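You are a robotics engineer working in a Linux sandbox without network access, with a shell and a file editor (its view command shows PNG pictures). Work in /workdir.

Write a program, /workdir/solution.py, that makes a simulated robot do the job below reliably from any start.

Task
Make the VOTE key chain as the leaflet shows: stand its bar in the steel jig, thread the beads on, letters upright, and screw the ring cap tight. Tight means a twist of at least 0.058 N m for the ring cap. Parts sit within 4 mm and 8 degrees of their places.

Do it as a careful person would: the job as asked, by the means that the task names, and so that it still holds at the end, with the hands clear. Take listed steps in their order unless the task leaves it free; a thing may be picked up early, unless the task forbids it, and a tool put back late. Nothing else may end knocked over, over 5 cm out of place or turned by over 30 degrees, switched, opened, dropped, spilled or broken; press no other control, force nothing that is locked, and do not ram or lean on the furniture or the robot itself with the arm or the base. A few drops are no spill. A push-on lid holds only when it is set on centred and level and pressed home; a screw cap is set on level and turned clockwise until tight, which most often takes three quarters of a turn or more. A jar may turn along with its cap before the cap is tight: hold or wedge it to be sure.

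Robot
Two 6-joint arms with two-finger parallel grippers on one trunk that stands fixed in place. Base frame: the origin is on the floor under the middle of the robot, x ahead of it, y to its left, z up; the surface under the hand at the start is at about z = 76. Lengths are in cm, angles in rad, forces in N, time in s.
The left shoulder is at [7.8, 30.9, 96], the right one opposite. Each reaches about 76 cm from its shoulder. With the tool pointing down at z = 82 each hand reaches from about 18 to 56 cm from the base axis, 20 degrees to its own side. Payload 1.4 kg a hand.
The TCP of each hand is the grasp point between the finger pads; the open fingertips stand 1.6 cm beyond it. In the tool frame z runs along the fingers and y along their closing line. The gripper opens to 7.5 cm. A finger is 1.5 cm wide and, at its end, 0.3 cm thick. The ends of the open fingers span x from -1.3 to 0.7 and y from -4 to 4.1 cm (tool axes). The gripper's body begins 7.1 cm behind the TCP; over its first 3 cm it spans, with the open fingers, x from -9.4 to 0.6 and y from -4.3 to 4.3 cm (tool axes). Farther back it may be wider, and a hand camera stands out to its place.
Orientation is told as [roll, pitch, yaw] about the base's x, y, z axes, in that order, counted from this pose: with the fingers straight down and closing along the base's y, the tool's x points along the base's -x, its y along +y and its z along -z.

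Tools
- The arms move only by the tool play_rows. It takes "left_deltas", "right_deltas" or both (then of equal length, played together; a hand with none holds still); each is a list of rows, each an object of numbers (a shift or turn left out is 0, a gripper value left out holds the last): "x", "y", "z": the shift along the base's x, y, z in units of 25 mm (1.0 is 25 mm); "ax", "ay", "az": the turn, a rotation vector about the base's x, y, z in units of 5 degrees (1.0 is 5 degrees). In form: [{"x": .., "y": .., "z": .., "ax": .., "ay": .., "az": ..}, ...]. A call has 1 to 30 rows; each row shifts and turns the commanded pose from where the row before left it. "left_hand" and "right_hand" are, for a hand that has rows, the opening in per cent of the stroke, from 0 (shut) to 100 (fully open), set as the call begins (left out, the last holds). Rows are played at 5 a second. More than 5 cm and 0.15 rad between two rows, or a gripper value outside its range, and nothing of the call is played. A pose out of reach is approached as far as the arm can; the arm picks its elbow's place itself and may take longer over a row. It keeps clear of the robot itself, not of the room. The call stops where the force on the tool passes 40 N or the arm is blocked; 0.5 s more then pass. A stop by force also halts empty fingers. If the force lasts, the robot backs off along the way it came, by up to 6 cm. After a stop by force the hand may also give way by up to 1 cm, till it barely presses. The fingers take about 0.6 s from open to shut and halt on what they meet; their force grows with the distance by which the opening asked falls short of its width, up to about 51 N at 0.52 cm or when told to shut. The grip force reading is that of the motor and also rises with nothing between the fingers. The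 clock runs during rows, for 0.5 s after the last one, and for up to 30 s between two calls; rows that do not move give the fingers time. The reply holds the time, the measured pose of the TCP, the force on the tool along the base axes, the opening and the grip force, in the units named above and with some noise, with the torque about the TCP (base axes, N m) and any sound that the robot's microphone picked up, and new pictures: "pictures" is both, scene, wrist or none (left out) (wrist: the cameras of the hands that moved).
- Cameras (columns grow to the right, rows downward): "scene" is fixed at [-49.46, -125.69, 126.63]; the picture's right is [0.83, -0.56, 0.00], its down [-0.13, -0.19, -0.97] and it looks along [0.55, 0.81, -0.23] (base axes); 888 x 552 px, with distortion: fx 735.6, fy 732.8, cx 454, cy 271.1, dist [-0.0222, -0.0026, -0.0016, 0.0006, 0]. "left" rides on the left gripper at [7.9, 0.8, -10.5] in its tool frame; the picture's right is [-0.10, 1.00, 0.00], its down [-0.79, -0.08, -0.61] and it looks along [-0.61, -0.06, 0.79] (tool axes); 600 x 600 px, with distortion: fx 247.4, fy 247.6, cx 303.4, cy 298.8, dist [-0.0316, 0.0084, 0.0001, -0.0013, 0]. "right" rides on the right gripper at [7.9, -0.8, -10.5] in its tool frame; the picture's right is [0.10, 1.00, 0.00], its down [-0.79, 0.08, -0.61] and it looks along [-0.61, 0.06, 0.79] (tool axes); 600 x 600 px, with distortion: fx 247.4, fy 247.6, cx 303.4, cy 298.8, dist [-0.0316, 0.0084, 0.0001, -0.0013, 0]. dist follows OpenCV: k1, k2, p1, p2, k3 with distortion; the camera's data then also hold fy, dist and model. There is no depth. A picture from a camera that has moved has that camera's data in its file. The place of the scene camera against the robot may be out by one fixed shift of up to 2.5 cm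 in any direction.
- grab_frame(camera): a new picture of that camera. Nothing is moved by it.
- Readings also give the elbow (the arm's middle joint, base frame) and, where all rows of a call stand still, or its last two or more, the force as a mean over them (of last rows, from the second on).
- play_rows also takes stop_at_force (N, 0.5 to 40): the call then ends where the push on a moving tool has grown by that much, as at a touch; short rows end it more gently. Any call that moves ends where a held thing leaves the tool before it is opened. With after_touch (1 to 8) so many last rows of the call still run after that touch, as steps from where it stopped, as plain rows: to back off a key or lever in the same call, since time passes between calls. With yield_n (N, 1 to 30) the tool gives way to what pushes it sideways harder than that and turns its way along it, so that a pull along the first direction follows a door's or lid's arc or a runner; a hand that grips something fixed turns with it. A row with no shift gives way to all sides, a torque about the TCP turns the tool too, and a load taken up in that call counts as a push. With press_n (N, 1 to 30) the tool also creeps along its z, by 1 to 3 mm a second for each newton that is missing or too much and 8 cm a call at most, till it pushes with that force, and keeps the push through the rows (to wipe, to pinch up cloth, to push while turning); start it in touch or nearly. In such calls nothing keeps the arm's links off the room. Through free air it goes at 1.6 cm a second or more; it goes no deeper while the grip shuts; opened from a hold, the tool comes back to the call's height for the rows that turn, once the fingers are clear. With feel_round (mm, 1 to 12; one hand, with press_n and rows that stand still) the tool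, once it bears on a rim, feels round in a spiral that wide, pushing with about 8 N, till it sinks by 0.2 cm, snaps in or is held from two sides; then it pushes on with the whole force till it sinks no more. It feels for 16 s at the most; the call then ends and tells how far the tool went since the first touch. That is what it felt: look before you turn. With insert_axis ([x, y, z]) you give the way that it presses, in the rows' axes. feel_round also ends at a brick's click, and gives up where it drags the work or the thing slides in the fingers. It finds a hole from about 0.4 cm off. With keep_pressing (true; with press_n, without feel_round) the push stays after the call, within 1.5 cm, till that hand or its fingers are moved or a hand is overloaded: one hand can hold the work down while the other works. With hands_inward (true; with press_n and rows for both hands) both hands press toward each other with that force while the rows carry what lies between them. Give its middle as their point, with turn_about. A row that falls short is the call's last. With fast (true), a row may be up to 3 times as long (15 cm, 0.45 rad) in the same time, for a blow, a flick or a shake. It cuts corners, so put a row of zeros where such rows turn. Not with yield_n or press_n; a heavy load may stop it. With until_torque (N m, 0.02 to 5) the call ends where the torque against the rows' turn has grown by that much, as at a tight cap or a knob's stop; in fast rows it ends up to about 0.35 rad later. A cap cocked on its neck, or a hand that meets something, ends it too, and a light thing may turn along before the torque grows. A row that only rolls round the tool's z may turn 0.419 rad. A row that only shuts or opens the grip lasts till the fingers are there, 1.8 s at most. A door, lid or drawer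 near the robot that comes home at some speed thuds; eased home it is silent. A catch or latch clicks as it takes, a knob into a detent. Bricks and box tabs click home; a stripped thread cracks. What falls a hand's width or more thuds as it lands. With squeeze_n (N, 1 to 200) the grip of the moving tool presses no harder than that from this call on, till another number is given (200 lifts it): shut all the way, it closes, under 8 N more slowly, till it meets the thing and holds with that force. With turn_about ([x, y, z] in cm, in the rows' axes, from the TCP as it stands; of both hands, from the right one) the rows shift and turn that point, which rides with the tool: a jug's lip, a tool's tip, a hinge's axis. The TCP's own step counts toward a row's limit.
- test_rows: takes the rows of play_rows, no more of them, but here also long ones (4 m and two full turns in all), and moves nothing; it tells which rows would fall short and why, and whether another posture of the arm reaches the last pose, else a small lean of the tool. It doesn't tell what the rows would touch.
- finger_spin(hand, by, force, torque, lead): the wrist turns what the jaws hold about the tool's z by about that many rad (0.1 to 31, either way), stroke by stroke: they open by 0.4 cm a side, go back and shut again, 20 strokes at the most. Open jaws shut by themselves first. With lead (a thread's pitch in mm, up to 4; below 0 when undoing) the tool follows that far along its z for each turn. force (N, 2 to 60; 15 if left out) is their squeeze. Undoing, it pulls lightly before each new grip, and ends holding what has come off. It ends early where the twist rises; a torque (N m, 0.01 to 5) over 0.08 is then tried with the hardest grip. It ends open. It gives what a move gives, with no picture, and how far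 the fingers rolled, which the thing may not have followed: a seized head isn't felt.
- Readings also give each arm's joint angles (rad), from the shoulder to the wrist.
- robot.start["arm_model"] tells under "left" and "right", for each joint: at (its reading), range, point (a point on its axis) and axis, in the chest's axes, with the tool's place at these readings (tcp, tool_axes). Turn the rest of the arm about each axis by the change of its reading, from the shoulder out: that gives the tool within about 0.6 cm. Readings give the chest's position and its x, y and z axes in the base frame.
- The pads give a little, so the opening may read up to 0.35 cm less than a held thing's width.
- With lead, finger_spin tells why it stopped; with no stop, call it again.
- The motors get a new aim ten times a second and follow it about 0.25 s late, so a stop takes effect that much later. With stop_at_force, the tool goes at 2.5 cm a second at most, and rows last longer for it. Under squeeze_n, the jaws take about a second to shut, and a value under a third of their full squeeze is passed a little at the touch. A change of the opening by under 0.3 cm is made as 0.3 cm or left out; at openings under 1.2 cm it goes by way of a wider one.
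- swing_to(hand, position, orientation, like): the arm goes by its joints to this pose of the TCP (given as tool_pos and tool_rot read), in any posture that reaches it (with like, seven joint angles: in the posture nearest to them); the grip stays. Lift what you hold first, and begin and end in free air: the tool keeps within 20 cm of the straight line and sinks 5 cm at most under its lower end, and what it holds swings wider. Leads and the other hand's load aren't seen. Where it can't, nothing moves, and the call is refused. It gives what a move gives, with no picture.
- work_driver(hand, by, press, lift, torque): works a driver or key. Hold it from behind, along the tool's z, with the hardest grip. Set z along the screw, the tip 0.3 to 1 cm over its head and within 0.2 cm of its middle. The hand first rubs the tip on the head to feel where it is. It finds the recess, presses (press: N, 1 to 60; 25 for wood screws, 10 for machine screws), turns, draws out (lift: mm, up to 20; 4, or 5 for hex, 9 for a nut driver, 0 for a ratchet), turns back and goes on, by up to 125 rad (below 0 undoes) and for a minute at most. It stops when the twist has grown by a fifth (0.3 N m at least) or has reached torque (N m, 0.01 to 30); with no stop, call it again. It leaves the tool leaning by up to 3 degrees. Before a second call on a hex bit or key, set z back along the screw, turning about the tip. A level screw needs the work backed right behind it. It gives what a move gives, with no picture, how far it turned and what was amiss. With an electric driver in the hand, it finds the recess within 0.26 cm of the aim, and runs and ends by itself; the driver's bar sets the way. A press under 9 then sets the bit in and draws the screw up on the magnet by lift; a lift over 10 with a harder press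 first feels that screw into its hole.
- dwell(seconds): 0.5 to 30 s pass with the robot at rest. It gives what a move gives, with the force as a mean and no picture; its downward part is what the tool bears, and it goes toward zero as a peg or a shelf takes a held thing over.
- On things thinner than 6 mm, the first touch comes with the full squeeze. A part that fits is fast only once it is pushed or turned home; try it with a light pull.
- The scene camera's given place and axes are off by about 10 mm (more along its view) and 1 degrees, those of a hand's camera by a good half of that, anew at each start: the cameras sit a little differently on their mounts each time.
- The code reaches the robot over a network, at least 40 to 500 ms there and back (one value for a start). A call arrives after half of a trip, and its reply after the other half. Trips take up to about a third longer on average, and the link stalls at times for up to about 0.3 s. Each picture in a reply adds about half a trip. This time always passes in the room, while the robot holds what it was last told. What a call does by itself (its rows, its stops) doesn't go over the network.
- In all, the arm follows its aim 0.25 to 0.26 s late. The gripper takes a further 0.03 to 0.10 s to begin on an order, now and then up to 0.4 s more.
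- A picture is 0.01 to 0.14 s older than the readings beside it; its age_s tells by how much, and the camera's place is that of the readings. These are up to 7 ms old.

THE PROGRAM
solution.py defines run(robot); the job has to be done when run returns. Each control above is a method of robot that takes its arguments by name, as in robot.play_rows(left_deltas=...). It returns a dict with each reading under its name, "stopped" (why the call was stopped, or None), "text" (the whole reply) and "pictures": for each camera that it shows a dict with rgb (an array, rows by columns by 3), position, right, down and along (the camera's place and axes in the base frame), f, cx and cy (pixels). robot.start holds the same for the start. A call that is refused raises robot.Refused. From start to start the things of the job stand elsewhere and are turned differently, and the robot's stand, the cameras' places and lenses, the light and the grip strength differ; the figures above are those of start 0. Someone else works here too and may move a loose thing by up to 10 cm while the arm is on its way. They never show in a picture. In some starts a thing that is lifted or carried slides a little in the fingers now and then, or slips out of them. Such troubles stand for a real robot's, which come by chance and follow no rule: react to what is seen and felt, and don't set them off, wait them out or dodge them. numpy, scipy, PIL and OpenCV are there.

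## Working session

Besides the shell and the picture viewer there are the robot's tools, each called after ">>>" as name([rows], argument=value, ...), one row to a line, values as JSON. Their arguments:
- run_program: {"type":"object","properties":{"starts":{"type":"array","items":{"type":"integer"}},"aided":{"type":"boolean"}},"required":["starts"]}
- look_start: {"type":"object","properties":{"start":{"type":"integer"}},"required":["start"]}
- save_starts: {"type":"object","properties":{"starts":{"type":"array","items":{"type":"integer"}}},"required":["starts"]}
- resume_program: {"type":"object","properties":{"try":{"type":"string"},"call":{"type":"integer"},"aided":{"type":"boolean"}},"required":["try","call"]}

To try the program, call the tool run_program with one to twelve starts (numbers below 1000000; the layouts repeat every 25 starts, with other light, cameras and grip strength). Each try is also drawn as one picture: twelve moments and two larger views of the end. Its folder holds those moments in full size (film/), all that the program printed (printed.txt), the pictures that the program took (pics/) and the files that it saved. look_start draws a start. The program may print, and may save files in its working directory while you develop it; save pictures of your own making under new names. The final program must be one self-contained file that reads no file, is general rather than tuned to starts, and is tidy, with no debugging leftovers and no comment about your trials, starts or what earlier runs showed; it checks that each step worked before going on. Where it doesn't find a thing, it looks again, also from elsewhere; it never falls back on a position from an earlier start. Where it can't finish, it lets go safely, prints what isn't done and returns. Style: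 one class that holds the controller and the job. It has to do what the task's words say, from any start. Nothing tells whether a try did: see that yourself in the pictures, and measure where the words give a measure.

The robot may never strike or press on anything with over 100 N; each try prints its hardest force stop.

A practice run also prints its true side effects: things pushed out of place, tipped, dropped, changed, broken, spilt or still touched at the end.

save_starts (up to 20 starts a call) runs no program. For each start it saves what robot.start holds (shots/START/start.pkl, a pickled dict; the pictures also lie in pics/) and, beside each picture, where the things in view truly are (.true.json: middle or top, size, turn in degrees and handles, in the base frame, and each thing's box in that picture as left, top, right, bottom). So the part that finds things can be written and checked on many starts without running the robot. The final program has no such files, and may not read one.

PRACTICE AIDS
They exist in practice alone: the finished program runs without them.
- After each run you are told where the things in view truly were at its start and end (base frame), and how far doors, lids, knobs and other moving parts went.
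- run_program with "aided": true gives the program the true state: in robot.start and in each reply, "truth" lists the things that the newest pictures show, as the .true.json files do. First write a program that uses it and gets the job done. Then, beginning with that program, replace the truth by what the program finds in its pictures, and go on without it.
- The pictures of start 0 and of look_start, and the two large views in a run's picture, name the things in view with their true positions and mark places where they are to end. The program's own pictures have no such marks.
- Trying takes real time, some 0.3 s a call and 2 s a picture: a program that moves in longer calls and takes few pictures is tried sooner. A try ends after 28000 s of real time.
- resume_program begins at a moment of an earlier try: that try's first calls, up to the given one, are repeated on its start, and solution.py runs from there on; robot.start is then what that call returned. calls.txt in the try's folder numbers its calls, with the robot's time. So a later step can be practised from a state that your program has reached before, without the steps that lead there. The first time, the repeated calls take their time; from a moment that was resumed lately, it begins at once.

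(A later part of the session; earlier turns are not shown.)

```bash
cd /workdir; sed -n 1660,2090p dev/main.py
```

```text
            rests = [(T, self.holds_at(name, T, useful, boxes, hover_for(name), True, known)) for T in rests]
            for T, holds in rests * 3:
                rest_cost = best(holds)[0] + 3.0
                for key, (cost, option) in holds.items():
                    if cost + rest_cost < onward.get(key, (np.inf,))[0]:
                        onward[key] = (cost + rest_cost, T, option, False)
        key = best(first)[1]
        if key is None:
            self.misses.append(body_of(name, self.parts[name]))
            raise RuntimeError("no way to take the %s" % name)
        (_, T, there, final), here = onward[key], first[key][1]
        return Record(key=key, grasp=here, to=pose(T[:3, :3] @ there.T[:3, :3] @ here.T[:3, :3].T, T[:3, 3]), final=final)

    # ------------------------------------------------------------ taking and leaving parts

    def holds(self, hand):
        """Whether the fingers stand as wide as their load is."""
        width = self.load[hand].grasp.width
        return max(width - 0.45, 0.3 * width) < self.width(hand) < width + 0.3

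    def held_pose(self, hand):
        return self.tool(hand) @ self.load[hand].T

    def carrying(self, hand, T):
        """The tool's pose that has the held part at T."""
        return T @ inv(self.load[hand].T)

    def see_load(self, hand, strict=True):
        """Corrects the held part's place in the hand, where it may have slid, by a new view; gives that view."""
        load, held, view = self.load[hand], self.held_pose(hand), self.snap(hand)
        right, down, _ = sight_axes(view, apply(held, load.grasp.point))
        shift, score = track(model_of(load.name), view, held, np.array([0.25 * right, 0.8 * down]), 0.05)
        if not self.holds(hand) or (strict and score < 0.18):
            raise RuntimeError("the %s isn't in the fingers as it should be" % load.name)
        self.parts[load.name] = shifted(held, shift * (score >= 0.18))
        load.T = inv(self.tool(hand)) @ self.parts[load.name]
        return view

    def close_in(self, name, hand, goal):
        """Comes down round a part under the eye of the hand's camera; False where it is gone or something is in the way."""
        if not self.confirm(name, hand, 0.7):
            return False
        self.slide(hand, shifted(goal, 2.0 * UP), step=0.7)
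        if not self.confirm(name, hand):
            return False
        for again in (False, True, True):
            self.lower(hand, goal, 0.6 if again else 1.6, 0.4, again)
            self.confirm(name, hand, 0.25)
            off = between(self.tool(hand), goal)[3:]
            if norm(off) > 0.7 or (norm(off * [1.0, 1.0, 0.6]) < 0.16 and abs(off @ goal[:3, 1]) < 0.09):
                break
        return norm(off * [1.0, 1.0, 0.7]) < 0.4

    def take_hold(self, name, hand, option, hover, squeeze):
        """Goes to that height over a part, comes down and shuts the fingers on it."""
        # For a hold on the cap or the bar with their very tips, the fingers have to go right down to what it lies on.
        by_tips = name not in BEADS and apply(inv(option.T), option.point)[2] > 1.3
        goal = shifted(self.parts[name] @ option.T, -0.12 * by_tips * UP)
        self.travel(hand, shifted(goal, hover * UP), option.opening)
        if self.close_in(name, hand, goal):
            self.grip(hand, 0.0, squeeze_n=TOUCH)
            self.grip(hand, 0.0, squeeze_n=squeeze)
            T = pose(option.T[:3, :3].T, (inv(self.tool(hand)) @ self.parts[name])[:3, 3])
            self.load[hand] = Record(name=name, grasp=option, seated=False, T=shifted(T, [0.0, -apply(T, option.point)[1], 0.0]))
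            if self.holds(hand):
                return
            self.load[hand] = None
            self.misses.append(body_of(name, self.parts[name]))
            self.grip(hand, max(option.opening, self.width(hand) + 0.6))
        self.slide(hand, shifted(goal, hover * UP))
        raise RuntimeError("the %s could not be taken where it was" % name)

    def pick(self, name, hand, option):
        self.take_hold(name, hand, option, hover_for(name), LIGHT if option.key[0] == "rim" else SQUEEZE)
        self.slide(hand, shifted(self.tool(hand), 3.0 * UP))
        self.see_load(hand)

    def let_go(self, hand, T):
        """Opens the fingers, leaving their load at T, and draws them off."""
        load, width = self.load[hand], max(self.load[hand].grasp.width, self.width(hand))
        self.parts[load.name], self.load[hand] = T, None
        if "ring" in load.grasp.key[0]:
            self.grip(hand, load.grasp.opening)
            over = shifted(self.tool(hand), RING_HOVER * UP)
            inward = unit((shoulder(hand) - over[:3, 3]) * [1, 1, 0])
            self.slide(hand, shifted(over, 0.7 * inward * (self.slack(hand, over) < 0.06)))
        else:
            self.grip(hand, width + min(load.grasp.opening - load.grasp.width, 0.9))
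            self.withdraw(hand)

    def put_down(self, hand, T):
        """Lowers the held part to T, or as near as the fingertips let it come, and lets go."""
        self.travel(hand, shifted(self.carrying(hand, T), 3.0 * UP))
        self.slide(hand, shifted(self.carrying(hand, T), 1.5 * UP))
        self.see_load(hand, False)
        floor = clearance(*hand_balls(hand, self.carrying(hand, T), self.width(hand)), self.obstacles()[:2], 0.0)
        self.lower(hand, shifted(self.carrying(hand, T), -floor * UP), 1.2)
        self.let_go(hand, T)

    def set_aside(self, hand):
        load = self.load[hand]
        rests = [shifted(T, spot) for spot in self.spots(load.name) for T in rests_for(kind_of(load.name))]
        goals = [(shifted(T, rise * UP), 10 * rise) for T in rests for rise in (0.0, 0.4, 0.8)]
        self.put_down(hand, self.plan(load.name, goals, TABLE + 5.0, {(hand, load.grasp.key)}).to)

    def fetch(self, name, goals, top, hands=HANDS[:1]):
        """Gets a part into a hand, held so that it can come down onto one of the goals; tells the hand and the goal."""
        for _ in range(6):
            if name not in self.parts:
                raise RuntimeError("the %s is not to be found" % name)
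            self.attempt = (name, None)
            step = self.plan(name, goals, top, holds_of(name, hands, ("holes", "rim")), True)
            hand, self.attempt = step.key[0], (name, step.key)
            if self.load[hand] is None:
                self.pick(name, hand, step.grasp)
            if step.final:
                return hand, step.to
            self.put_down(hand, step.to)
            self.find_again(name)
        raise RuntimeError("the %s could not be turned the right way" % name)

    # ------------------------------------------------------------ working at the jig

    def post_observer(self, hand, target, working):
        """Stands the other hand where it sees target slantwise from beyond this one's fingers, clear of these poses."""
        def dislike(sight):
            return 2.5 * abs(abs(wrap(heading(sight) - own)) - rad(128)) + 0.8 * abs(dip(sight) - rad(20))

        own, other = heading(target - (working[0] @ self.eye(hand))[:3, 3]), OTHER[hand]
        balls = [thinned(*self.balls(hand, T, 3.0)) for T in working] + [self.other_balls(other)]
        T = self.viewpoint(other, target, 15.0, dislike, tuple(map(np.concatenate, zip(*balls))))[1]
        way = None if T is None else self.route(other, T, self.width(other))
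        if way is None or self.play({other: self.joint_path(other, way)}):
            self.park(other)
            return False
        return True

    def mark_shift(self, view, hand, mark, *within):
        """The shift that makes a view show a mark in its place, past the load of this hand, or None."""
        return misplacement(masked(view, apply(self.held_pose(hand), corners_of(self.load[hand].name))), mark, *within)

    def sight_load(self, hand, mark, watched):
        """Finds out where the held part truly is against a mark: by the hand's own camera, and how far off by the other."""
        own, load, other = self.see_load(hand), self.load[hand], OTHER[hand]
        self.bias[other] = np.zeros(3)
        across = self.mark_shift(side := self.snap(other), hand, mark, 0.9, 0.3) if watched else None
        if (shift := self.mark_shift(own, hand, mark, 0.6, 0.6, 0.19 if across is None else 0.08)) is None:
            raise RuntimeError("the jig is no longer where it was")
        self.bias[hand] = self.bias[hand] + shift
        if across is not None:
            self.bias[other] = across
            self.located(side)
            if load.name == "bar":
                self.judge_swing(hand, side)
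            else:
                side.clear = np.ones_like(side.clear)
            self.judge_distance(hand, sight_axes(own, apply(self.held_pose(hand), load.grasp.point))[2], side)

    def judge_swing(self, hand, side):
        """Finds out by a view from the side whether the held bar has swung or slid between the fingers."""
        def seen(turn):
            T = tool @ pad @ pose(ry(turn)) @ inv(pad) @ load.T
            shift, score = track(model_of("bar"), side, T, np.array([0.4 * sight_axes(side, T[:3, 3])[0], 1.5 * T[:3, 2]]))
            return Record(score=score, turn=turn, slid=shift @ T[:3, 2], T=T)

        load, tool = self.load[hand], self.tool(hand)
        pad, side.clear = pose(p=apply(inv(load.grasp.T), load.grasp.point)), cv2.erode(side.clear, None, iterations=2)
        rough = best_first(map(seen, rad(np.arange(-36, 37, 3))))[0]
        find = best_first(map(seen, rough.turn + rad(np.arange(-2, 3))))[0]
        if find.score > 0.4 and (abs(find.turn) > rad(2.5) or abs(find.slid) > 0.45):
            load.T = inv(tool) @ shifted(find.T, find.slid * find.T[:3, 2])

    def judge_distance(self, hand, away, side):
        """Finds out by a view from the side how far the held part is off along away, its own camera's line of sight."""
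        load, earlier = self.load[hand], away * (away @ self.bias[hand])
        held, model = shifted(self.held_pose(hand), -earlier), model_of(load.name)
        right, down, _ = sight_axes(side, apply(held, load.grasp.point))
        shift, score = track(functools.partial(past_finger, model, load.T, self.width(hand)), side, held,
                             np.array([0.7 * away, 0.4 * down]), 0.04)
        if score > 0.31 and abs(away @ right) > 0.3:
            self.bias[hand] = self.bias[hand] - earlier + 0.8 * away * (shift @ right) / (away @ right)

    def pushes_aside(self, hand, mark, watched):
        """Whether the held bead has pushed the bar aside, as a round one does that misses it."""
        for eye in [hand] + [OTHER[hand]] * watched:
            shift = self.mark_shift(view := self.snap(eye), hand, mark, 1.2, 0.3)
            if shift is not None and abs(shift @ sight_axes(view, apply(mark.T, mark.point))[0]) > 0.32:
                return True
        return False

    def feed(self, hand, mouth, end, mark, push, least, within):
        """Lines the held part up over mouth, its pose where it meets its mate, and gets it in by least or more."""
        name, over = self.load[hand].name, shifted(mouth, APPROACH * UP)
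        self.travel(hand, self.carrying(hand, over))
        sight = apply(mark.T, mark.point) - (self.carrying(hand, mouth) @ self.eye(hand))[:3, 3]
        gap = np.clip(0.45 + 0.9 * np.tan(dip(sight)), 0.7, 0.7 if name == "bar" else 1.3)
        working = [self.carrying(hand, T) for T in (mouth, over, end)]
        watched = self.post_observer(hand, apply(mark.T, mark.point) + UP, working)
        # The hand's own camera can't tell near from far, so later tries aim a little short and a little beyond.
        for beyond in (0.0, 0.0, -2.2, 2.2):
            aside = beyond * within * unit(sight * [1, 1, 0])
            standing = shifted(mouth, aside + gap * UP)
            self.slide(hand, self.carrying(hand, over), self.carrying(hand, standing), step=0.4)
            for _ in range(4):
                self.sight_load(hand, mark, watched)
                off = between(self.held_pose(hand), standing)
                if norm(off[3:5]) < within and abs(off[5]) < 0.35 and norm(off[:3]) < rad(2):
                    break
                self.lower(hand, self.carrying(hand, standing))
            self.lower(hand, self.carrying(hand, shifted(mouth, aside - push * UP)), push + gap - 0.1, 0.2)
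            sunk = self.held_pose(hand)[2, 3] < mouth[2, 3] - least
            if sunk and not (kind_of(name) == "round" and self.pushes_aside(hand, mark, watched)):
                self.placed, self.load[hand].seated = len(self.mounted) + 1, True
                return watched
        self.slide(hand, self.carrying(hand, over))
        raise RuntimeError("the %s won't go into place" % name)

    def seat(self, name, T):
        """The pose of a part in its place on the jig, turned about the bar as it is at T."""
        R = rz(heading(T[:3, 0])) @ CUBE_SIDES[int(T[2, 2] < 0)]
        if name == "bar":
            jig = self.parts["jig"]
            R = rz(-wrap(heading(T[:3, 0]) - heading(jig[:3, 0]), np.pi / 2)) @ R
            return pose(R, apply(jig, -SOCKET_DEPTH * UP))
        depth = min(PITCH * self.turned / (2 * np.pi), THREAD) * (name == "cap")
        return pose(R, apply(self.parts["bar"], (seat_height(name) - depth) * UP))

    def leave(self, hand, watched):
        """Lets the held part go into its seat and checks that it is there."""
        name = self.load[hand].name
        self.let_go(hand, self.seat(name, self.held_pose(hand)))
        if not self.check_seated(name, [self.snap(eye) for eye in [hand] + [OTHER[hand]] * watched]):
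            raise RuntimeError("the %s is not to be seen in its place" % name)

    def check_seated(self, name, views, least=0.25):
        """Counts a part as mounted if these views, or else new ones, show it in its seat, and notes its turn there."""
        seat = self.seat(name, self.parts.get(name, self.parts["jig"]))
        model = functools.partial(bar_model, SOCKET_DEPTH) if name == "bar" else model_of(name)
        turns = {"cube": np.arange(-30, 46, 15), "cap": np.arange(-75, 91, 15)}.get(kind_of(name), [0])
        for look in range(2):
            if look or len(views) < 2:
                views = self.inspect(seat[:3, 3] + 2.0 * UP * (name == "bar"), 3, reach=14.0, slope=rad(30), apart=1.0)
            if len(views) > 1:
                options = best_of(model, views, seat[:3, 3], [seat[:3, :3] @ rz(rad(turn)) for turn in turns],
                                  grid_of(0.15, 0.15), 0.12, 2, reach=14.0 if name == "bar" else 5.0)
                T, score = best_fit(model, views, options, sway=(0.01, 0.01, 0.12, 0.12, 0.12, 0.15), trust=0.03)
                if score > least and norm(T[:3, 3] - seat[:3, 3]) < 0.5:
                    self.parts[name] = self.seat(name, T)
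                    self.placed = ORDER.index(name) + 1
                    self.mounted = ORDER[:self.placed]
                    return True
        return False

    def bar_tip(self):
        """The bar's tip as a mark to line parts up with."""
        bar, near = self.parts["bar"], [name for name in self.mounted[1:] if seat_height(name) > BAR_LENGTH - 5.0]
        beads = [(model_of(name), inv(bar) @ self.parts[name]) for name in near]
        covered = max([BAR_LENGTH - 5.0] + [seat_height(name) + half_height(name) for name in near])
        return Record(model=functools.partial(stack_model, beads, covered), T=bar, point=BAR_LENGTH * UP)

    # ------------------------------------------------------------ the steps of the job

    def stand_bar(self):
        jig = self.parts["jig"]
        goals = [(jig @ pose(rz(yaw), -SOCKET_DEPTH * UP), 0.0) for yaw in YAWS[::6]]
        hand, end = self.fetch("bar", goals, jig[2, 3] + APPROACH)
        socket = Record(model=jig_model, T=jig, point=np.zeros(3))
        watched = self.feed(hand, shifted(end, SOCKET_DEPTH * UP), end, socket, SOCKET_DEPTH, SOCKET_DEPTH - 0.5, 0.07)
        self.leave(hand, watched)

    def thread(self, name):
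        """Leads a bead down the bar, letter upright and square with the jig, as far as the hand has room."""
        bar, lowest, mouth = self.parts["bar"], seat_height(name) + 0.25, BAR_LENGTH + half_height(name)
        sides = CUBE_SIDES[:1] if name in ("V", "T", "E") else CUBE_SIDES[:2]
        turns = [rz(yaw + AHEAD) @ side for side in sides for yaw in (YAWS[::6] if name in LETTERS else YAWS)]
        drops = [drop for drop in (0.0, 1.5, 3.0) if drop == 0 or lowest + drop < mouth - 4.0]
        goals = [(bar @ pose(R, (lowest + drop) * UP), drop * (1.0 if name in LETTERS else 0.6)) for R in turns for drop in drops]
        hand, end = self.fetch(name, goals, bar[2, 3] + mouth + APPROACH)
        watched = self.feed(hand, pose(end[:3, :3], apply(bar, mouth * UP)), end, self.bar_tip(), 1.1, 0.6, 0.14)
        self.play({hand: self.line_path(hand, [self.carrying(hand, end)], 0.4)}, stop_at_force=20.0)
        self.leave(hand, watched)

    def turn_cube(self, name, by):
        """Turns the topmost cube about the bar; False where the hand can't get at it."""
        T, boxes = self.parts[name], self.obstacles([name])
        turned = pose(rz(by) @ T[:3, :3], T[:3, 3])
        holds = self.holds_at(name, T, holds_of(name, ["right"]), boxes, HOVER)
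        for _, option in sorted(holds.values(), key=lambda hold: hold[0])[:4]:
            if (self.effort("right", turned @ option.T, option.opening, boxes, HOVER) is not None
                    and self.try_travel("right", shifted(T @ option.T, HOVER * UP), option.opening)):
                self.take_hold(name, "right", option, HOVER, SQUEEZE)
                self.mounted, self.load["right"].seated = self.mounted[:-1], True
                self.slide("right", self.carrying("right", shifted(turned, 0.1 * UP)))
                self.leave("right", False)
                return True
        return False

    def square_up(self, name):
        """Turns the topmost cube square with the jig, for as long as new views show it askew."""
        while self.looks_left[name]:
            self.looks_left[name] -= 1
            T = self.parts[name]
            turn = turn_seen(model_of(name), self.inspect(T[:3, 3], 3, slope=rad(50), apart=1.0), T)
            self.parts[name] = pose(rz(turn) @ T[:3, :3], T[:3, 3])
            skew = wrap(heading(T[:3, 0]) + turn - heading(self.parts["jig"][:3, 0]) - AHEAD, np.pi / 2)
            if abs(skew) < rad(3.4) or not self.turn_cube(name, -skew):
                self.looks_left[name] = 0

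    def set_cap(self):
        """Sets the cap on the bar's tip, where it rests by itself."""
        bar, self.turned = self.parts["bar"], 0.0
        goals = [(bar @ pose(rz(yaw), (BAR_LENGTH - 0.35) * UP), 0.0) for yaw in YAWS]
        hand, end = self.fetch("cap", goals, bar[2, 3] + BAR_LENGTH + APPROACH, HANDS)
        mouth = pose(end[:3, :3], apply(bar, BAR_LENGTH * UP))
        self.leave(hand, self.feed(hand, mouth, end, self.bar_tip(), CAP_MOUTH + 0.15, 0.32, 0.09))

    def longest_stroke(self):
        """The grasp on the ring from which the right hand turns the cap best, and by how many degrees."""
        cap, boxes, found = self.parts["cap"], self.obstacles(["cap"]), []
        for option in grasps_for("cap"):
            if "ring" in option.key[0] and (cost := self.effort("right", cap @ option.T, option.opening, boxes, RING_HOVER)):
                def reaches(turn):
                    T = cap @ pose(rz(-rad(turn))) @ option.T
                    return (min(self.slack("right", T), self.slack("right", shifted(T, RING_HOVER * UP))) > 0.03
                            and self.room("right", T, option.opening, boxes) > 0.8)

                most = 180 if option.key[0] == "ring flat" else 90
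                arc = max(itertools.takewhile(reaches, range(0, most + 1, 10)), default=0)
                found.append((arc - 5 * cost + 0.2 * most, arc, option))
        _, arc, option = max(found, key=lambda stroke: stroke[0] if stroke[1] >= 20 else -np.inf, default=(0, 0, None))
        if arc < 20:
            raise RuntimeError("the cap can't be turned where the jig stands")
        return option, arc

    def twist(self, cap, start, end):
        """Turns the held cap clockwise from start to end degrees beyond that pose; tells where the torque stopped it."""
        stops = [self.carrying("right", cap @ pose(rz(-rad(turn)), -0.2 * UP)) for turn in np.arange(end, start + 3, -6)[::-1]]
        why = self.play({"right": self.line_path("right", stops, 0.5)}, until_torque=TWIST)
        if why and "torque" not in why:
            raise RuntimeError("a turn was cut short: %s" % why)
        return np.degrees(wrap(-heading((inv(cap) @ self.held_pose("right"))[:3, 0]) - np.pi / 2)) + 90 if why else None

    def screw_cap(self):
        """Screws the cap down stroke by stroke until it refuses to turn on; early in the thread it has to do so thrice."""
        self.park("left")
        refusals = 0
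        for _ in range(40):
            option, arc = self.longest_stroke()
            cap = self.parts["cap"]
            self.attempt = ("cap", ("right", option.key))
            self.take_hold("cap", "right", option, RING_HOVER, FIRM)
            self.load["right"].T, self.load["right"].seated = inv(option.T), True
            stop = self.twist(cap, 0, arc)
            if stop is not None and stop < arc - 30:
                again = self.twist(cap, stop, arc)
                refusals += again is not None and again < stop + 25
                stop = again
            turn, refusals = (rad(arc), 0) if stop is None else (rad(stop), refusals)
            self.turned += turn
            self.tight = refusals >= (1 if PITCH * self.turned / (2 * np.pi) > 0.75 * THREAD else 3)
            self.let_go("right", self.seat("cap", cap @ pose(rz(-turn))))
            if self.tight:
                return
        raise RuntimeError("the cap doesn't get tight")

    # ------------------------------------------------------------ the whole job

    def work(self):
        self.survey()
        for hand, load in self.load.items():
            # A part that a trouble has left in the fingers is taken anew; the bar, which topples easily, only after several.
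            if load is not None and (load.name != "bar" or self.setbacks["bar"] > 1) and self.tried(lambda: self.set_aside(hand)):
                self.find_again(load.name)
        for name in ORDER[len(self.mounted):]:
            if self.mounted and self.mounted[-1] in LETTERS:
                self.square_up(self.mounted[-1])
            if name == "bar":
                self.stand_bar()
            elif name == "cap":
                self.set_cap()
            else:
                self.thread(name)
        self.screw_cap()

    def recover(self):
        """After a trouble, lets go of what is on the jig or lost, and gets both hands into free air."""
        self.setbacks.update([self.attempt, self.attempt[0]])
        self.attempt, self.mounted = (None, None), self.mounted[:len(ORDER) - 1]
        for hand, load in self.load.items():
            if load is not None and load.seated:
                self.let_go(hand, self.seat(load.name, self.held_pose(hand)))
            elif load is not None and not self.holds(hand):
                self.load[hand] = None
                del self.parts[load.name]
        for hand in HANDS * (self.leaflet is not None):
            if self.room(hand, self.tool(hand), self.width(hand), self.obstacles()) < 1.5:
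                self.withdraw(hand)

    def stand_clear(self):
        for hand in HANDS * (self.leaflet is not None):
            if self.load[hand] is not None:
                self.tried(lambda: self.set_aside(hand))
            self.park(hand)

    def tried(self, step):
        """Whether a step ran to its end."""
        try:
            step()
        except Exception as trouble:
            print("Trouble: %s." % trouble)
            return False
        return True

    def run(self):
        for _ in range(12):
            if self.tried(self.work):
                break
            self.tried(self.recover)
        self.tried(self.stand_clear)
        left = ["put on the " + name for name in ORDER[len(self.mounted):]] + ["tighten the cap"] * (not self.tight)
        print("Not done: %s." % ", ".join(left) if left else "The key chain is made and its cap is tight.")


def run(robot):
    KeyChainJob(robot).run()
```

```bash
cd /workdir; cat dev/sol_dev.py; echo ------; cat dev/wrap.py; echo -----
```

```text
import sys; sys.path.insert(0,'/workdir/dev')
from wrap import *
@guarded
def run(robot):
    j=fresh(robot)
    for _ in range(4):
        if j.tried(j.work): break
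        j.tried(j.recover)
    j.tried(j.stand_clear); print('mounted',len(j.mounted),'tight',j.tight)
------
import os; os.environ['OMP_NUM_THREADS']='1'; os.environ['OPENBLAS_NUM_THREADS']='1'
import sys,time,pickle,traceback,glob; sys.path.insert(0,'/workdir/dev')
import main as M
from main import *
cv2.setNumThreads(1)
np.set_printoptions(suppress=True,precision=2,linewidth=200)
K6=np.array([57.3]*3+[1]*3)
NAMES={'V':'blue v bead','O':'silver o bead','T':'red t bead','E':'gold e bead','round':'round bead','cap':'ring cap','jig':'beading jig','bar':'key chain bar'}
S=Record(calls=0,depth=0,t=0,truth=[],all={},ov=0,draw=False,f=None,snaps=0,ck=False,job=None)
def log(*a):
    if S.f is None: S.f=open('log.txt','a')
    print('%4d %6.1f c%5.1f'%(S.calls,S.t,time.process_time()),'  '*S.depth,*a,file=S.f,flush=True)
def draw(v,model,T,half,n=200,c=None,T0=None):
    c=T[:3,3] if c is None else c
    d=unit(c-v.T[:3,3]); r=unit(np.cross(d,UP)); dn=np.cross(d,r); g=np.linspace(-half,half,n)
    im=cv2.remap(v.rgb,project(v,c+g[None,:,None]*r+g[:,None,None]*dn).astype(np.float32),None,cv2.INTER_CUBIC)
    for TT,col in ((T0,(255,0,255)),(T,(0,255,0))):
      if model and TT is not None:
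        rows=model(apply(inv(TT),v.T[:3,3])); L=(apply(TT,rows[:,:3])-v.T[:3,3])@np.array([r,dn,d]).T
        uv=(L[:,:2]/L[:,2:]*norm(c-v.T[:3,3])+half)/(2*half)*(n-1)
        for p in uv[::2 if col[0] else 1]:
            if abs(p).max()<3000: cv2.circle(im,tuple(np.int32(p*16)),10,col,-1,cv2.LINE_AA,4)
    return im
def mname(m): return getattr(m,'__name__',None) or m.func.__name__+str(m.args)
_fit=M.fit
def fit_logged(model,views,T,*a,**k):
    R,s=_fit(model,views,T,*a,**k)
    if model is board_model and len(views)>10: log('BOARD s=%.2f'%s,between(T,R)*K6,np.array([agreement(model,close_ups([v],R[:3,3],16,0.1),R,R[None,:3,:3],R[None,:3,3])[0] for v in views]))
    if S.draw and sys._getframe(1).f_code.co_name not in('<listcomp>','<genexpr>','search','best_fit','find_jig'):
        p=model(apply(inv(R),views[0].T[:3,3]))[:,:3]; mid=(p.min(0)+p.max(0))/2; half=norm(p-mid,axis=1).max()+0.7
        S.ov+=1; ims=[draw(v,model,R,half,220,apply(R,mid),T) for v in views[:3]]
        im=np.ascontiguousarray(np.hstack(ims)); cv2.putText(im,'%d %.2f'%(S.ov,s),(3,14),0,0.5,(255,120,0),1,cv2.LINE_AA)
        cv2.imwrite('ov%03d.jpg'%S.ov,im[:,:,::-1],[cv2.IMWRITE_JPEG_QUALITY,92])
        log('fit ov%d'%S.ov,mname(model),''.join(v.hand[0] for v in views),'s=%.2f'%s,'turn',between(T,R)[:3]*57.3,'shift',apply(R,mid)-apply(T,mid))
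    return R,s
M.fit=fit_logged
_track=M.track
def track_logged(model,view,T,shifts,*a,**k):
    d,s=_track(model,view,T,shifts,*a,**k); R=shifted(T,d)
    if S.draw:
        mid,half=extent(model,view,R); S.ov+=1
        im=np.ascontiguousarray(draw(view,model,R,half+0.7,220,apply(R,mid),T)); cv2.putText(im,'%d %.2f'%(S.ov,s),(3,14),0,0.5,(255,120,0),1,cv2.LINE_AA)
        cv2.imwrite('ov%03d.jpg'%S.ov,im[:,:,::-1],[cv2.IMWRITE_JPEG_QUALITY,92])
        log('fit ov%d'%S.ov,mname(model)[:22],view.hand[0],'s=%.2f'%s,'turn 0.0','shift',d*10,'rda',sight_axes(view,apply(T,mid))@d*10)
    return d,s
M.track=track_logged
S.drops=[]; RNG=np.random.default_rng()
def drop(f,k):
    h='left' if 'left_deltas' in k else 'right'; l=S.job.load[h]; rows=k[h+'_deltas']
    if l is None or l.seated or l.name not in S.drops or len(k)>1 or len(rows)<4 or RNG.random()>0.4*(1+9*(l.name=='bar')) or (l.name=='bar' and sys._getframe(4).f_code.co_name!='try_travel'): return f(**k)
    S.drops.remove(l.name); n=int(RNG.integers(len(rows)//2 if l.name=='bar' else 1,len(rows)))
    f(**{h+'_deltas':rows[:n]}); f(**{h+'_deltas':[{}]*3,h+'_hand':min(100,(S.job.width(h)+1.2)*100/STROKE)})
    r=dict(f(**{h+'_deltas':[{}]*3,h+'_hand':0.0})); r['stopped']='the held thing left the tool'; log('!! DROP',l.name,r[h+'_tool_pos']); print('DROP',l.name,r[h+'_tool_pos'])
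    return r
class Proxy:
    def __init__(s,robot): s.r=robot; s.start=robot.start; s.Refused=robot.Refused; s.note(robot.start)
    def note(s,r):
        S.t=r.get('time_s',S.t)
        if r.get('truth'):
            S.truth=[t for t in r['truth'] if 'centre' in t]
            for t in S.truth: S.all[t['name'],tuple(np.round(np.array(t['centre'][:2])/2))]=t
    def __getattr__(s,n):
        f=getattr(s.r,n)
        def g(**k):
            r=drop(f,k) if n=='play_rows' and S.drops else f(**k); S.calls+=1; s.note(r)
            if n!='grab_frame':
                h='left' if 'left_deltas' in k and 'right_deltas' not in k else k.get('hand','right')
                if S.draw or r.get('stopped'): log('>',n[:4],h[0],len(k.get(h+'_deltas',[])),{a:(round(b,2) if isinstance(b,float) else b) for a,b in k.items() if 'deltas' not in a} or '','p',np.array(r[h+'_tool_pos']),'tr',np.round((S.job.command[h][:3,3]-r[h+'_tool_pos'])*10).astype(int) if S.job else '','F',np.array(r[h+'_wrist_force']),'M',np.array(r[h+'_ft_torque']),'w',r[h+'_width'],r[h+'_finger_force'],r.get('stopped') or '',[l for l in r['text'].split('\n') if 'sound' in l or 'hear' in l] or '')
            elif S.draw: log('>snap',k['camera'])
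            return r
        return g
def tr(name):
    return [t for t in S.truth if t['name']==NAMES[name.split()[-1]]]
def trs(*names): return ' | '.join('%s %s y%s t%s'%(n,np.array(t['centre']),t.get('yaw'),t.get('tilt')) for n in names for t in tr(n))
def brief(x):
    if isinstance(x,np.ndarray):
        if x.shape==(4,4): return '[%s z%s]'%(x[:3,3],x[:3,2])
        return str(x) if x.size<7 else 'arr'
    if isinstance(x,(list,tuple)): return '(%s)'%','.join(map(brief,x)) if len(x)<4 or isinstance(x[0],str) else 'list%d'%len(x)
    if isinstance(x,Record): return '{%s}'%' '.join('%s=%s'%(k,brief(v)) for k,v in vars(x).items() if k in('hand','key','grasp','to','final','opening','name','cost','kind','score','place'))
    if isinstance(x,set): return "set"
    if isinstance(x,float): return '%.2f'%x
    return mname(x) if callable(x) else str(x)
QUIET={'judge_distance','missing','is_vacant','enter','located','seat','skew','mark_shift','outlook','whim','snap','eye','joints','tool_at','tool','joints_to_read','slack','width','play','joint_path','line_path','obstacles','is_held','room','other_balls','effort','holds_at','held_pose','carrying','snap','slide','tiles','travel','route','viewpoint','anchored','settle','grip','spots','try_travel','move','shift_views','backward','lower','inspect','balls','holds','bar_tip','tried','run','work'}
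def wrapm(n,f):
    def g(self,*a,**k):
        log(n,*map(brief,a)); S.depth+=1
        if n=='survey': S.draw=False
        try: r=f(self,*a,**k)
        except Exception as e:
            if S.depth==1: log('!!',repr(e),'@','>'.join(x.name for x in traceback.extract_tb(e.__traceback__) if x.name!='g')); S.draw=True
            raise
        finally: S.depth-=1
        if r is not None and r is not True: log(' =',n,brief(r))
        if n in('see_load','confirm','sight_load') and S.truth:
            nm=self.load[a[0]].name if n!='confirm' else a[0]
            log('   truth',belief(self,nm,self.held_pose(a[0]) if n!='confirm' else self.parts[nm]),'|',belief(self,'bar',self.parts['bar']) if self.mounted else '')
        if n=='survey':
            r0=compare(self); S.draw=True
        if n in('survey','thread','stand_bar','set_cap') and S.ck: save(self,n+str(len(self.mounted))+'_%d'%S.calls)
        if n in('thread','stand_bar','set_cap','screw_cap','square_up') and S.truth: log('   TRUTH',' | '.join(belief(self,m,self.parts[m]) for m in ['jig']+self.mounted))
        return r
    return g
for n,f in list(vars(KeyChainJob).items()):
    if callable(f) and not n.startswith('_') and n not in QUIET: setattr(KeyChainJob,n,wrapm(n,f))
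def gauge(j):
    tb=[t for k,t in S.all.items() if k[0]=='bead board']
    if not tb: return None
    tb=tb[0]; dy=wrap(heading(j.board[:3,0])-rad(tb['yaw']),np.pi)
    return pose(rz(dy),j.board[:3,3]*[1,1,0])@pose(p=-np.array(tb['centre'])*[1,1,0])
def mid(n,T): return apply(T,{'bar':(0,0,6.4),'cap':(0,0,2.15),'jig':(0,0,-1.1)}.get(n,(0,0,0)))
def belief(j,n,T):
    if getattr(j,'G',None) is None or not tr(n): return ''
    t=min(tr(n),key=lambda t:norm(mid(n,T)-apply(j.G,t['centre'])))
    return '%s%s y%s t%s err%s dyaw%.0f tilt%.0f'%(n,np.array(t['centre']),t.get('yaw'),t.get('tilt'),np.round((mid(n,T)-apply(j.G,t['centre']))*10,1),np.degrees(wrap(heading(T[:3,0])-heading(j.G[:3,0])-rad(t.get('yaw') or 0),np.pi/2)),np.degrees(np.arccos(min(1,T[2,2]))))
_snap=KeyChainJob.snap
def snap(self,hand):
    v=_snap(self,hand)
    if S.draw:
        d=dict(vars(v)); d['rgb']=cv2.imencode('.png',v.rgb,[cv2.IMWRITE_PNG_COMPRESSION,1])[1]; d['clear']=cv2.imencode('.png',v.clear)[1]
        pickle.dump(dict(view=d,truth=S.truth,G=getattr(self,'G',None),parts=self.parts,load=self.load,tools={h:self.tool(h) for h in HANDS},widths={h:self.width(h) for h in HANDS},mounted=self.mounted),open('v%04d.pkl'%S.calls,'wb'))
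    return v
KeyChainJob.snap=snap
def save(j,tag):
    d={k:v for k,v in vars(j).items() if k not in('robot','views','pairs','high')}
    d['reply']={k:v for k,v in d['reply'].items() if k!='pictures'}
    pickle.dump((d,S.calls,S.ov),open('ck_%s.pkl'%tag,'wb')); log('CHECKPOINT',tag,'call',S.calls)
def defaults(d):
    d.setdefault('mounted',[]); d.setdefault('lead',{h:np.zeros(3) for h in HANDS}); d.setdefault('calibrated',True)
    return dict(dict(misses=[],looks_left=dict.fromkeys(LETTERS,4),bias={h:np.zeros(3) for h in HANDS},placed=len(d['mounted']),turned=0.0,tight=False,attempt=(None,None),setbacks=collections.Counter(),random=np.random.default_rng(0)),**d)
def restore(robot,path):
    j=KeyChainJob.__new__(KeyChainJob); d,S.calls,ov=pickle.load(open(path,'rb')); vars(j).update(defaults(d)); j.views=[]; j.pairs=[]; j.high=[]
    j.robot=Proxy(robot); S.job=j; S.ck=S.draw=True
    if 'right_tool_pos' in robot.start: j.reply=robot.start
    return j
def fresh(robot):
    S.ck=True
    S.job=KeyChainJob(Proxy(robot)); return S.job
def compare(j):
    tb=[t for k,t in S.all.items() if k[0]=='bead board']
    if not tb: return
    tb=tb[0]; dy=wrap(heading(j.board[:3,0])-rad(tb['yaw']),np.pi)
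    G=pose(rz(dy),j.board[:3,3]*[1,1,0])@pose(p=-np.array(tb['centre'])*[1,1,0]); out=[]
    A,B=[],[]
    for n,T in j.parts.items():
        t=min((t['centre'] for k,t in S.all.items() if k[0]==NAMES[n.split()[-1]]),key=lambda c:norm(mid(n,T)-apply(G,c)),default=None)
        if t is not None and n!='cap' and norm(mid(n,T)-apply(G,t))<0.8: A+=[t]*(1+2*(n=='jig')); B+=[mid(n,T)]*(1+2*(n=='jig'))
    if len(A)>4 and np.ptp(np.array(A)[:,:2],axis=0).max()>8:
        A,B=np.array(A)*[1,1,0],np.array(B)*[1,1,0]; a,b=A-A.mean(0),B-B.mean(0)
        R=rz(np.arctan2(np.cross(a,b)[:,2].sum(),(a*b).sum())); G=pose(R,B.mean(0)-R@A.mean(0))
    for n,T in j.parts.items():
        c=apply(T,{'bar':(0,0,6.4),'cap':(0,0,2.15),'jig':(0,0,-1.1)}.get(n,(0,0,0)))
        e=min((c-apply(G,t['centre']) for k,t in S.all.items() if k[0]==NAMES[n.split()[-1]]),key=norm,default=np.full(3,9.))
        out.append('%s %s'%(n,np.round(e*10).astype(int)))
    j.G=G; log('ERR mm',' '.join(out)); return ' '.join(out)
def guarded(f):
    def run(robot):
        try: f(robot)
        except Exception: log(traceback.format_exc()); print(traceback.format_exc()[-400:])
        print('calls',S.calls,'t %.0f cpu %.0f'%(S.t,time.process_time()))
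    return run
-----
```

```bash
cd /workdir
cp dev/sol_dev.py solution.py; cat dev/seg.sh; df -h /workdir | tail -1; free -m
```

```text
# seg.sh RUN a b [width]: the log between two calls, shortened
awk -v a=$2 -v b=$3 '$1>=a && $1<=b' /workdir/runs/$1/log.txt | grep -v '>snap\|CHECKP' | sed 's/ *[0-9.]* c *[0-9.]*  */ /; s/| bar\[.*//; s/opening=//; s/  */ /g; s/ M \[[^]]*\]//; s/ turn 0.0 shift \[[^]]*\]//; s/> play //' | cut -c1-${4:-170}
/dev/vda        252G   12G   70G  15% /
               total        used        free      shared  buff/cache   available
Mem:            3984         371        3470          13         412        3613
Swap:              0           0           0
```

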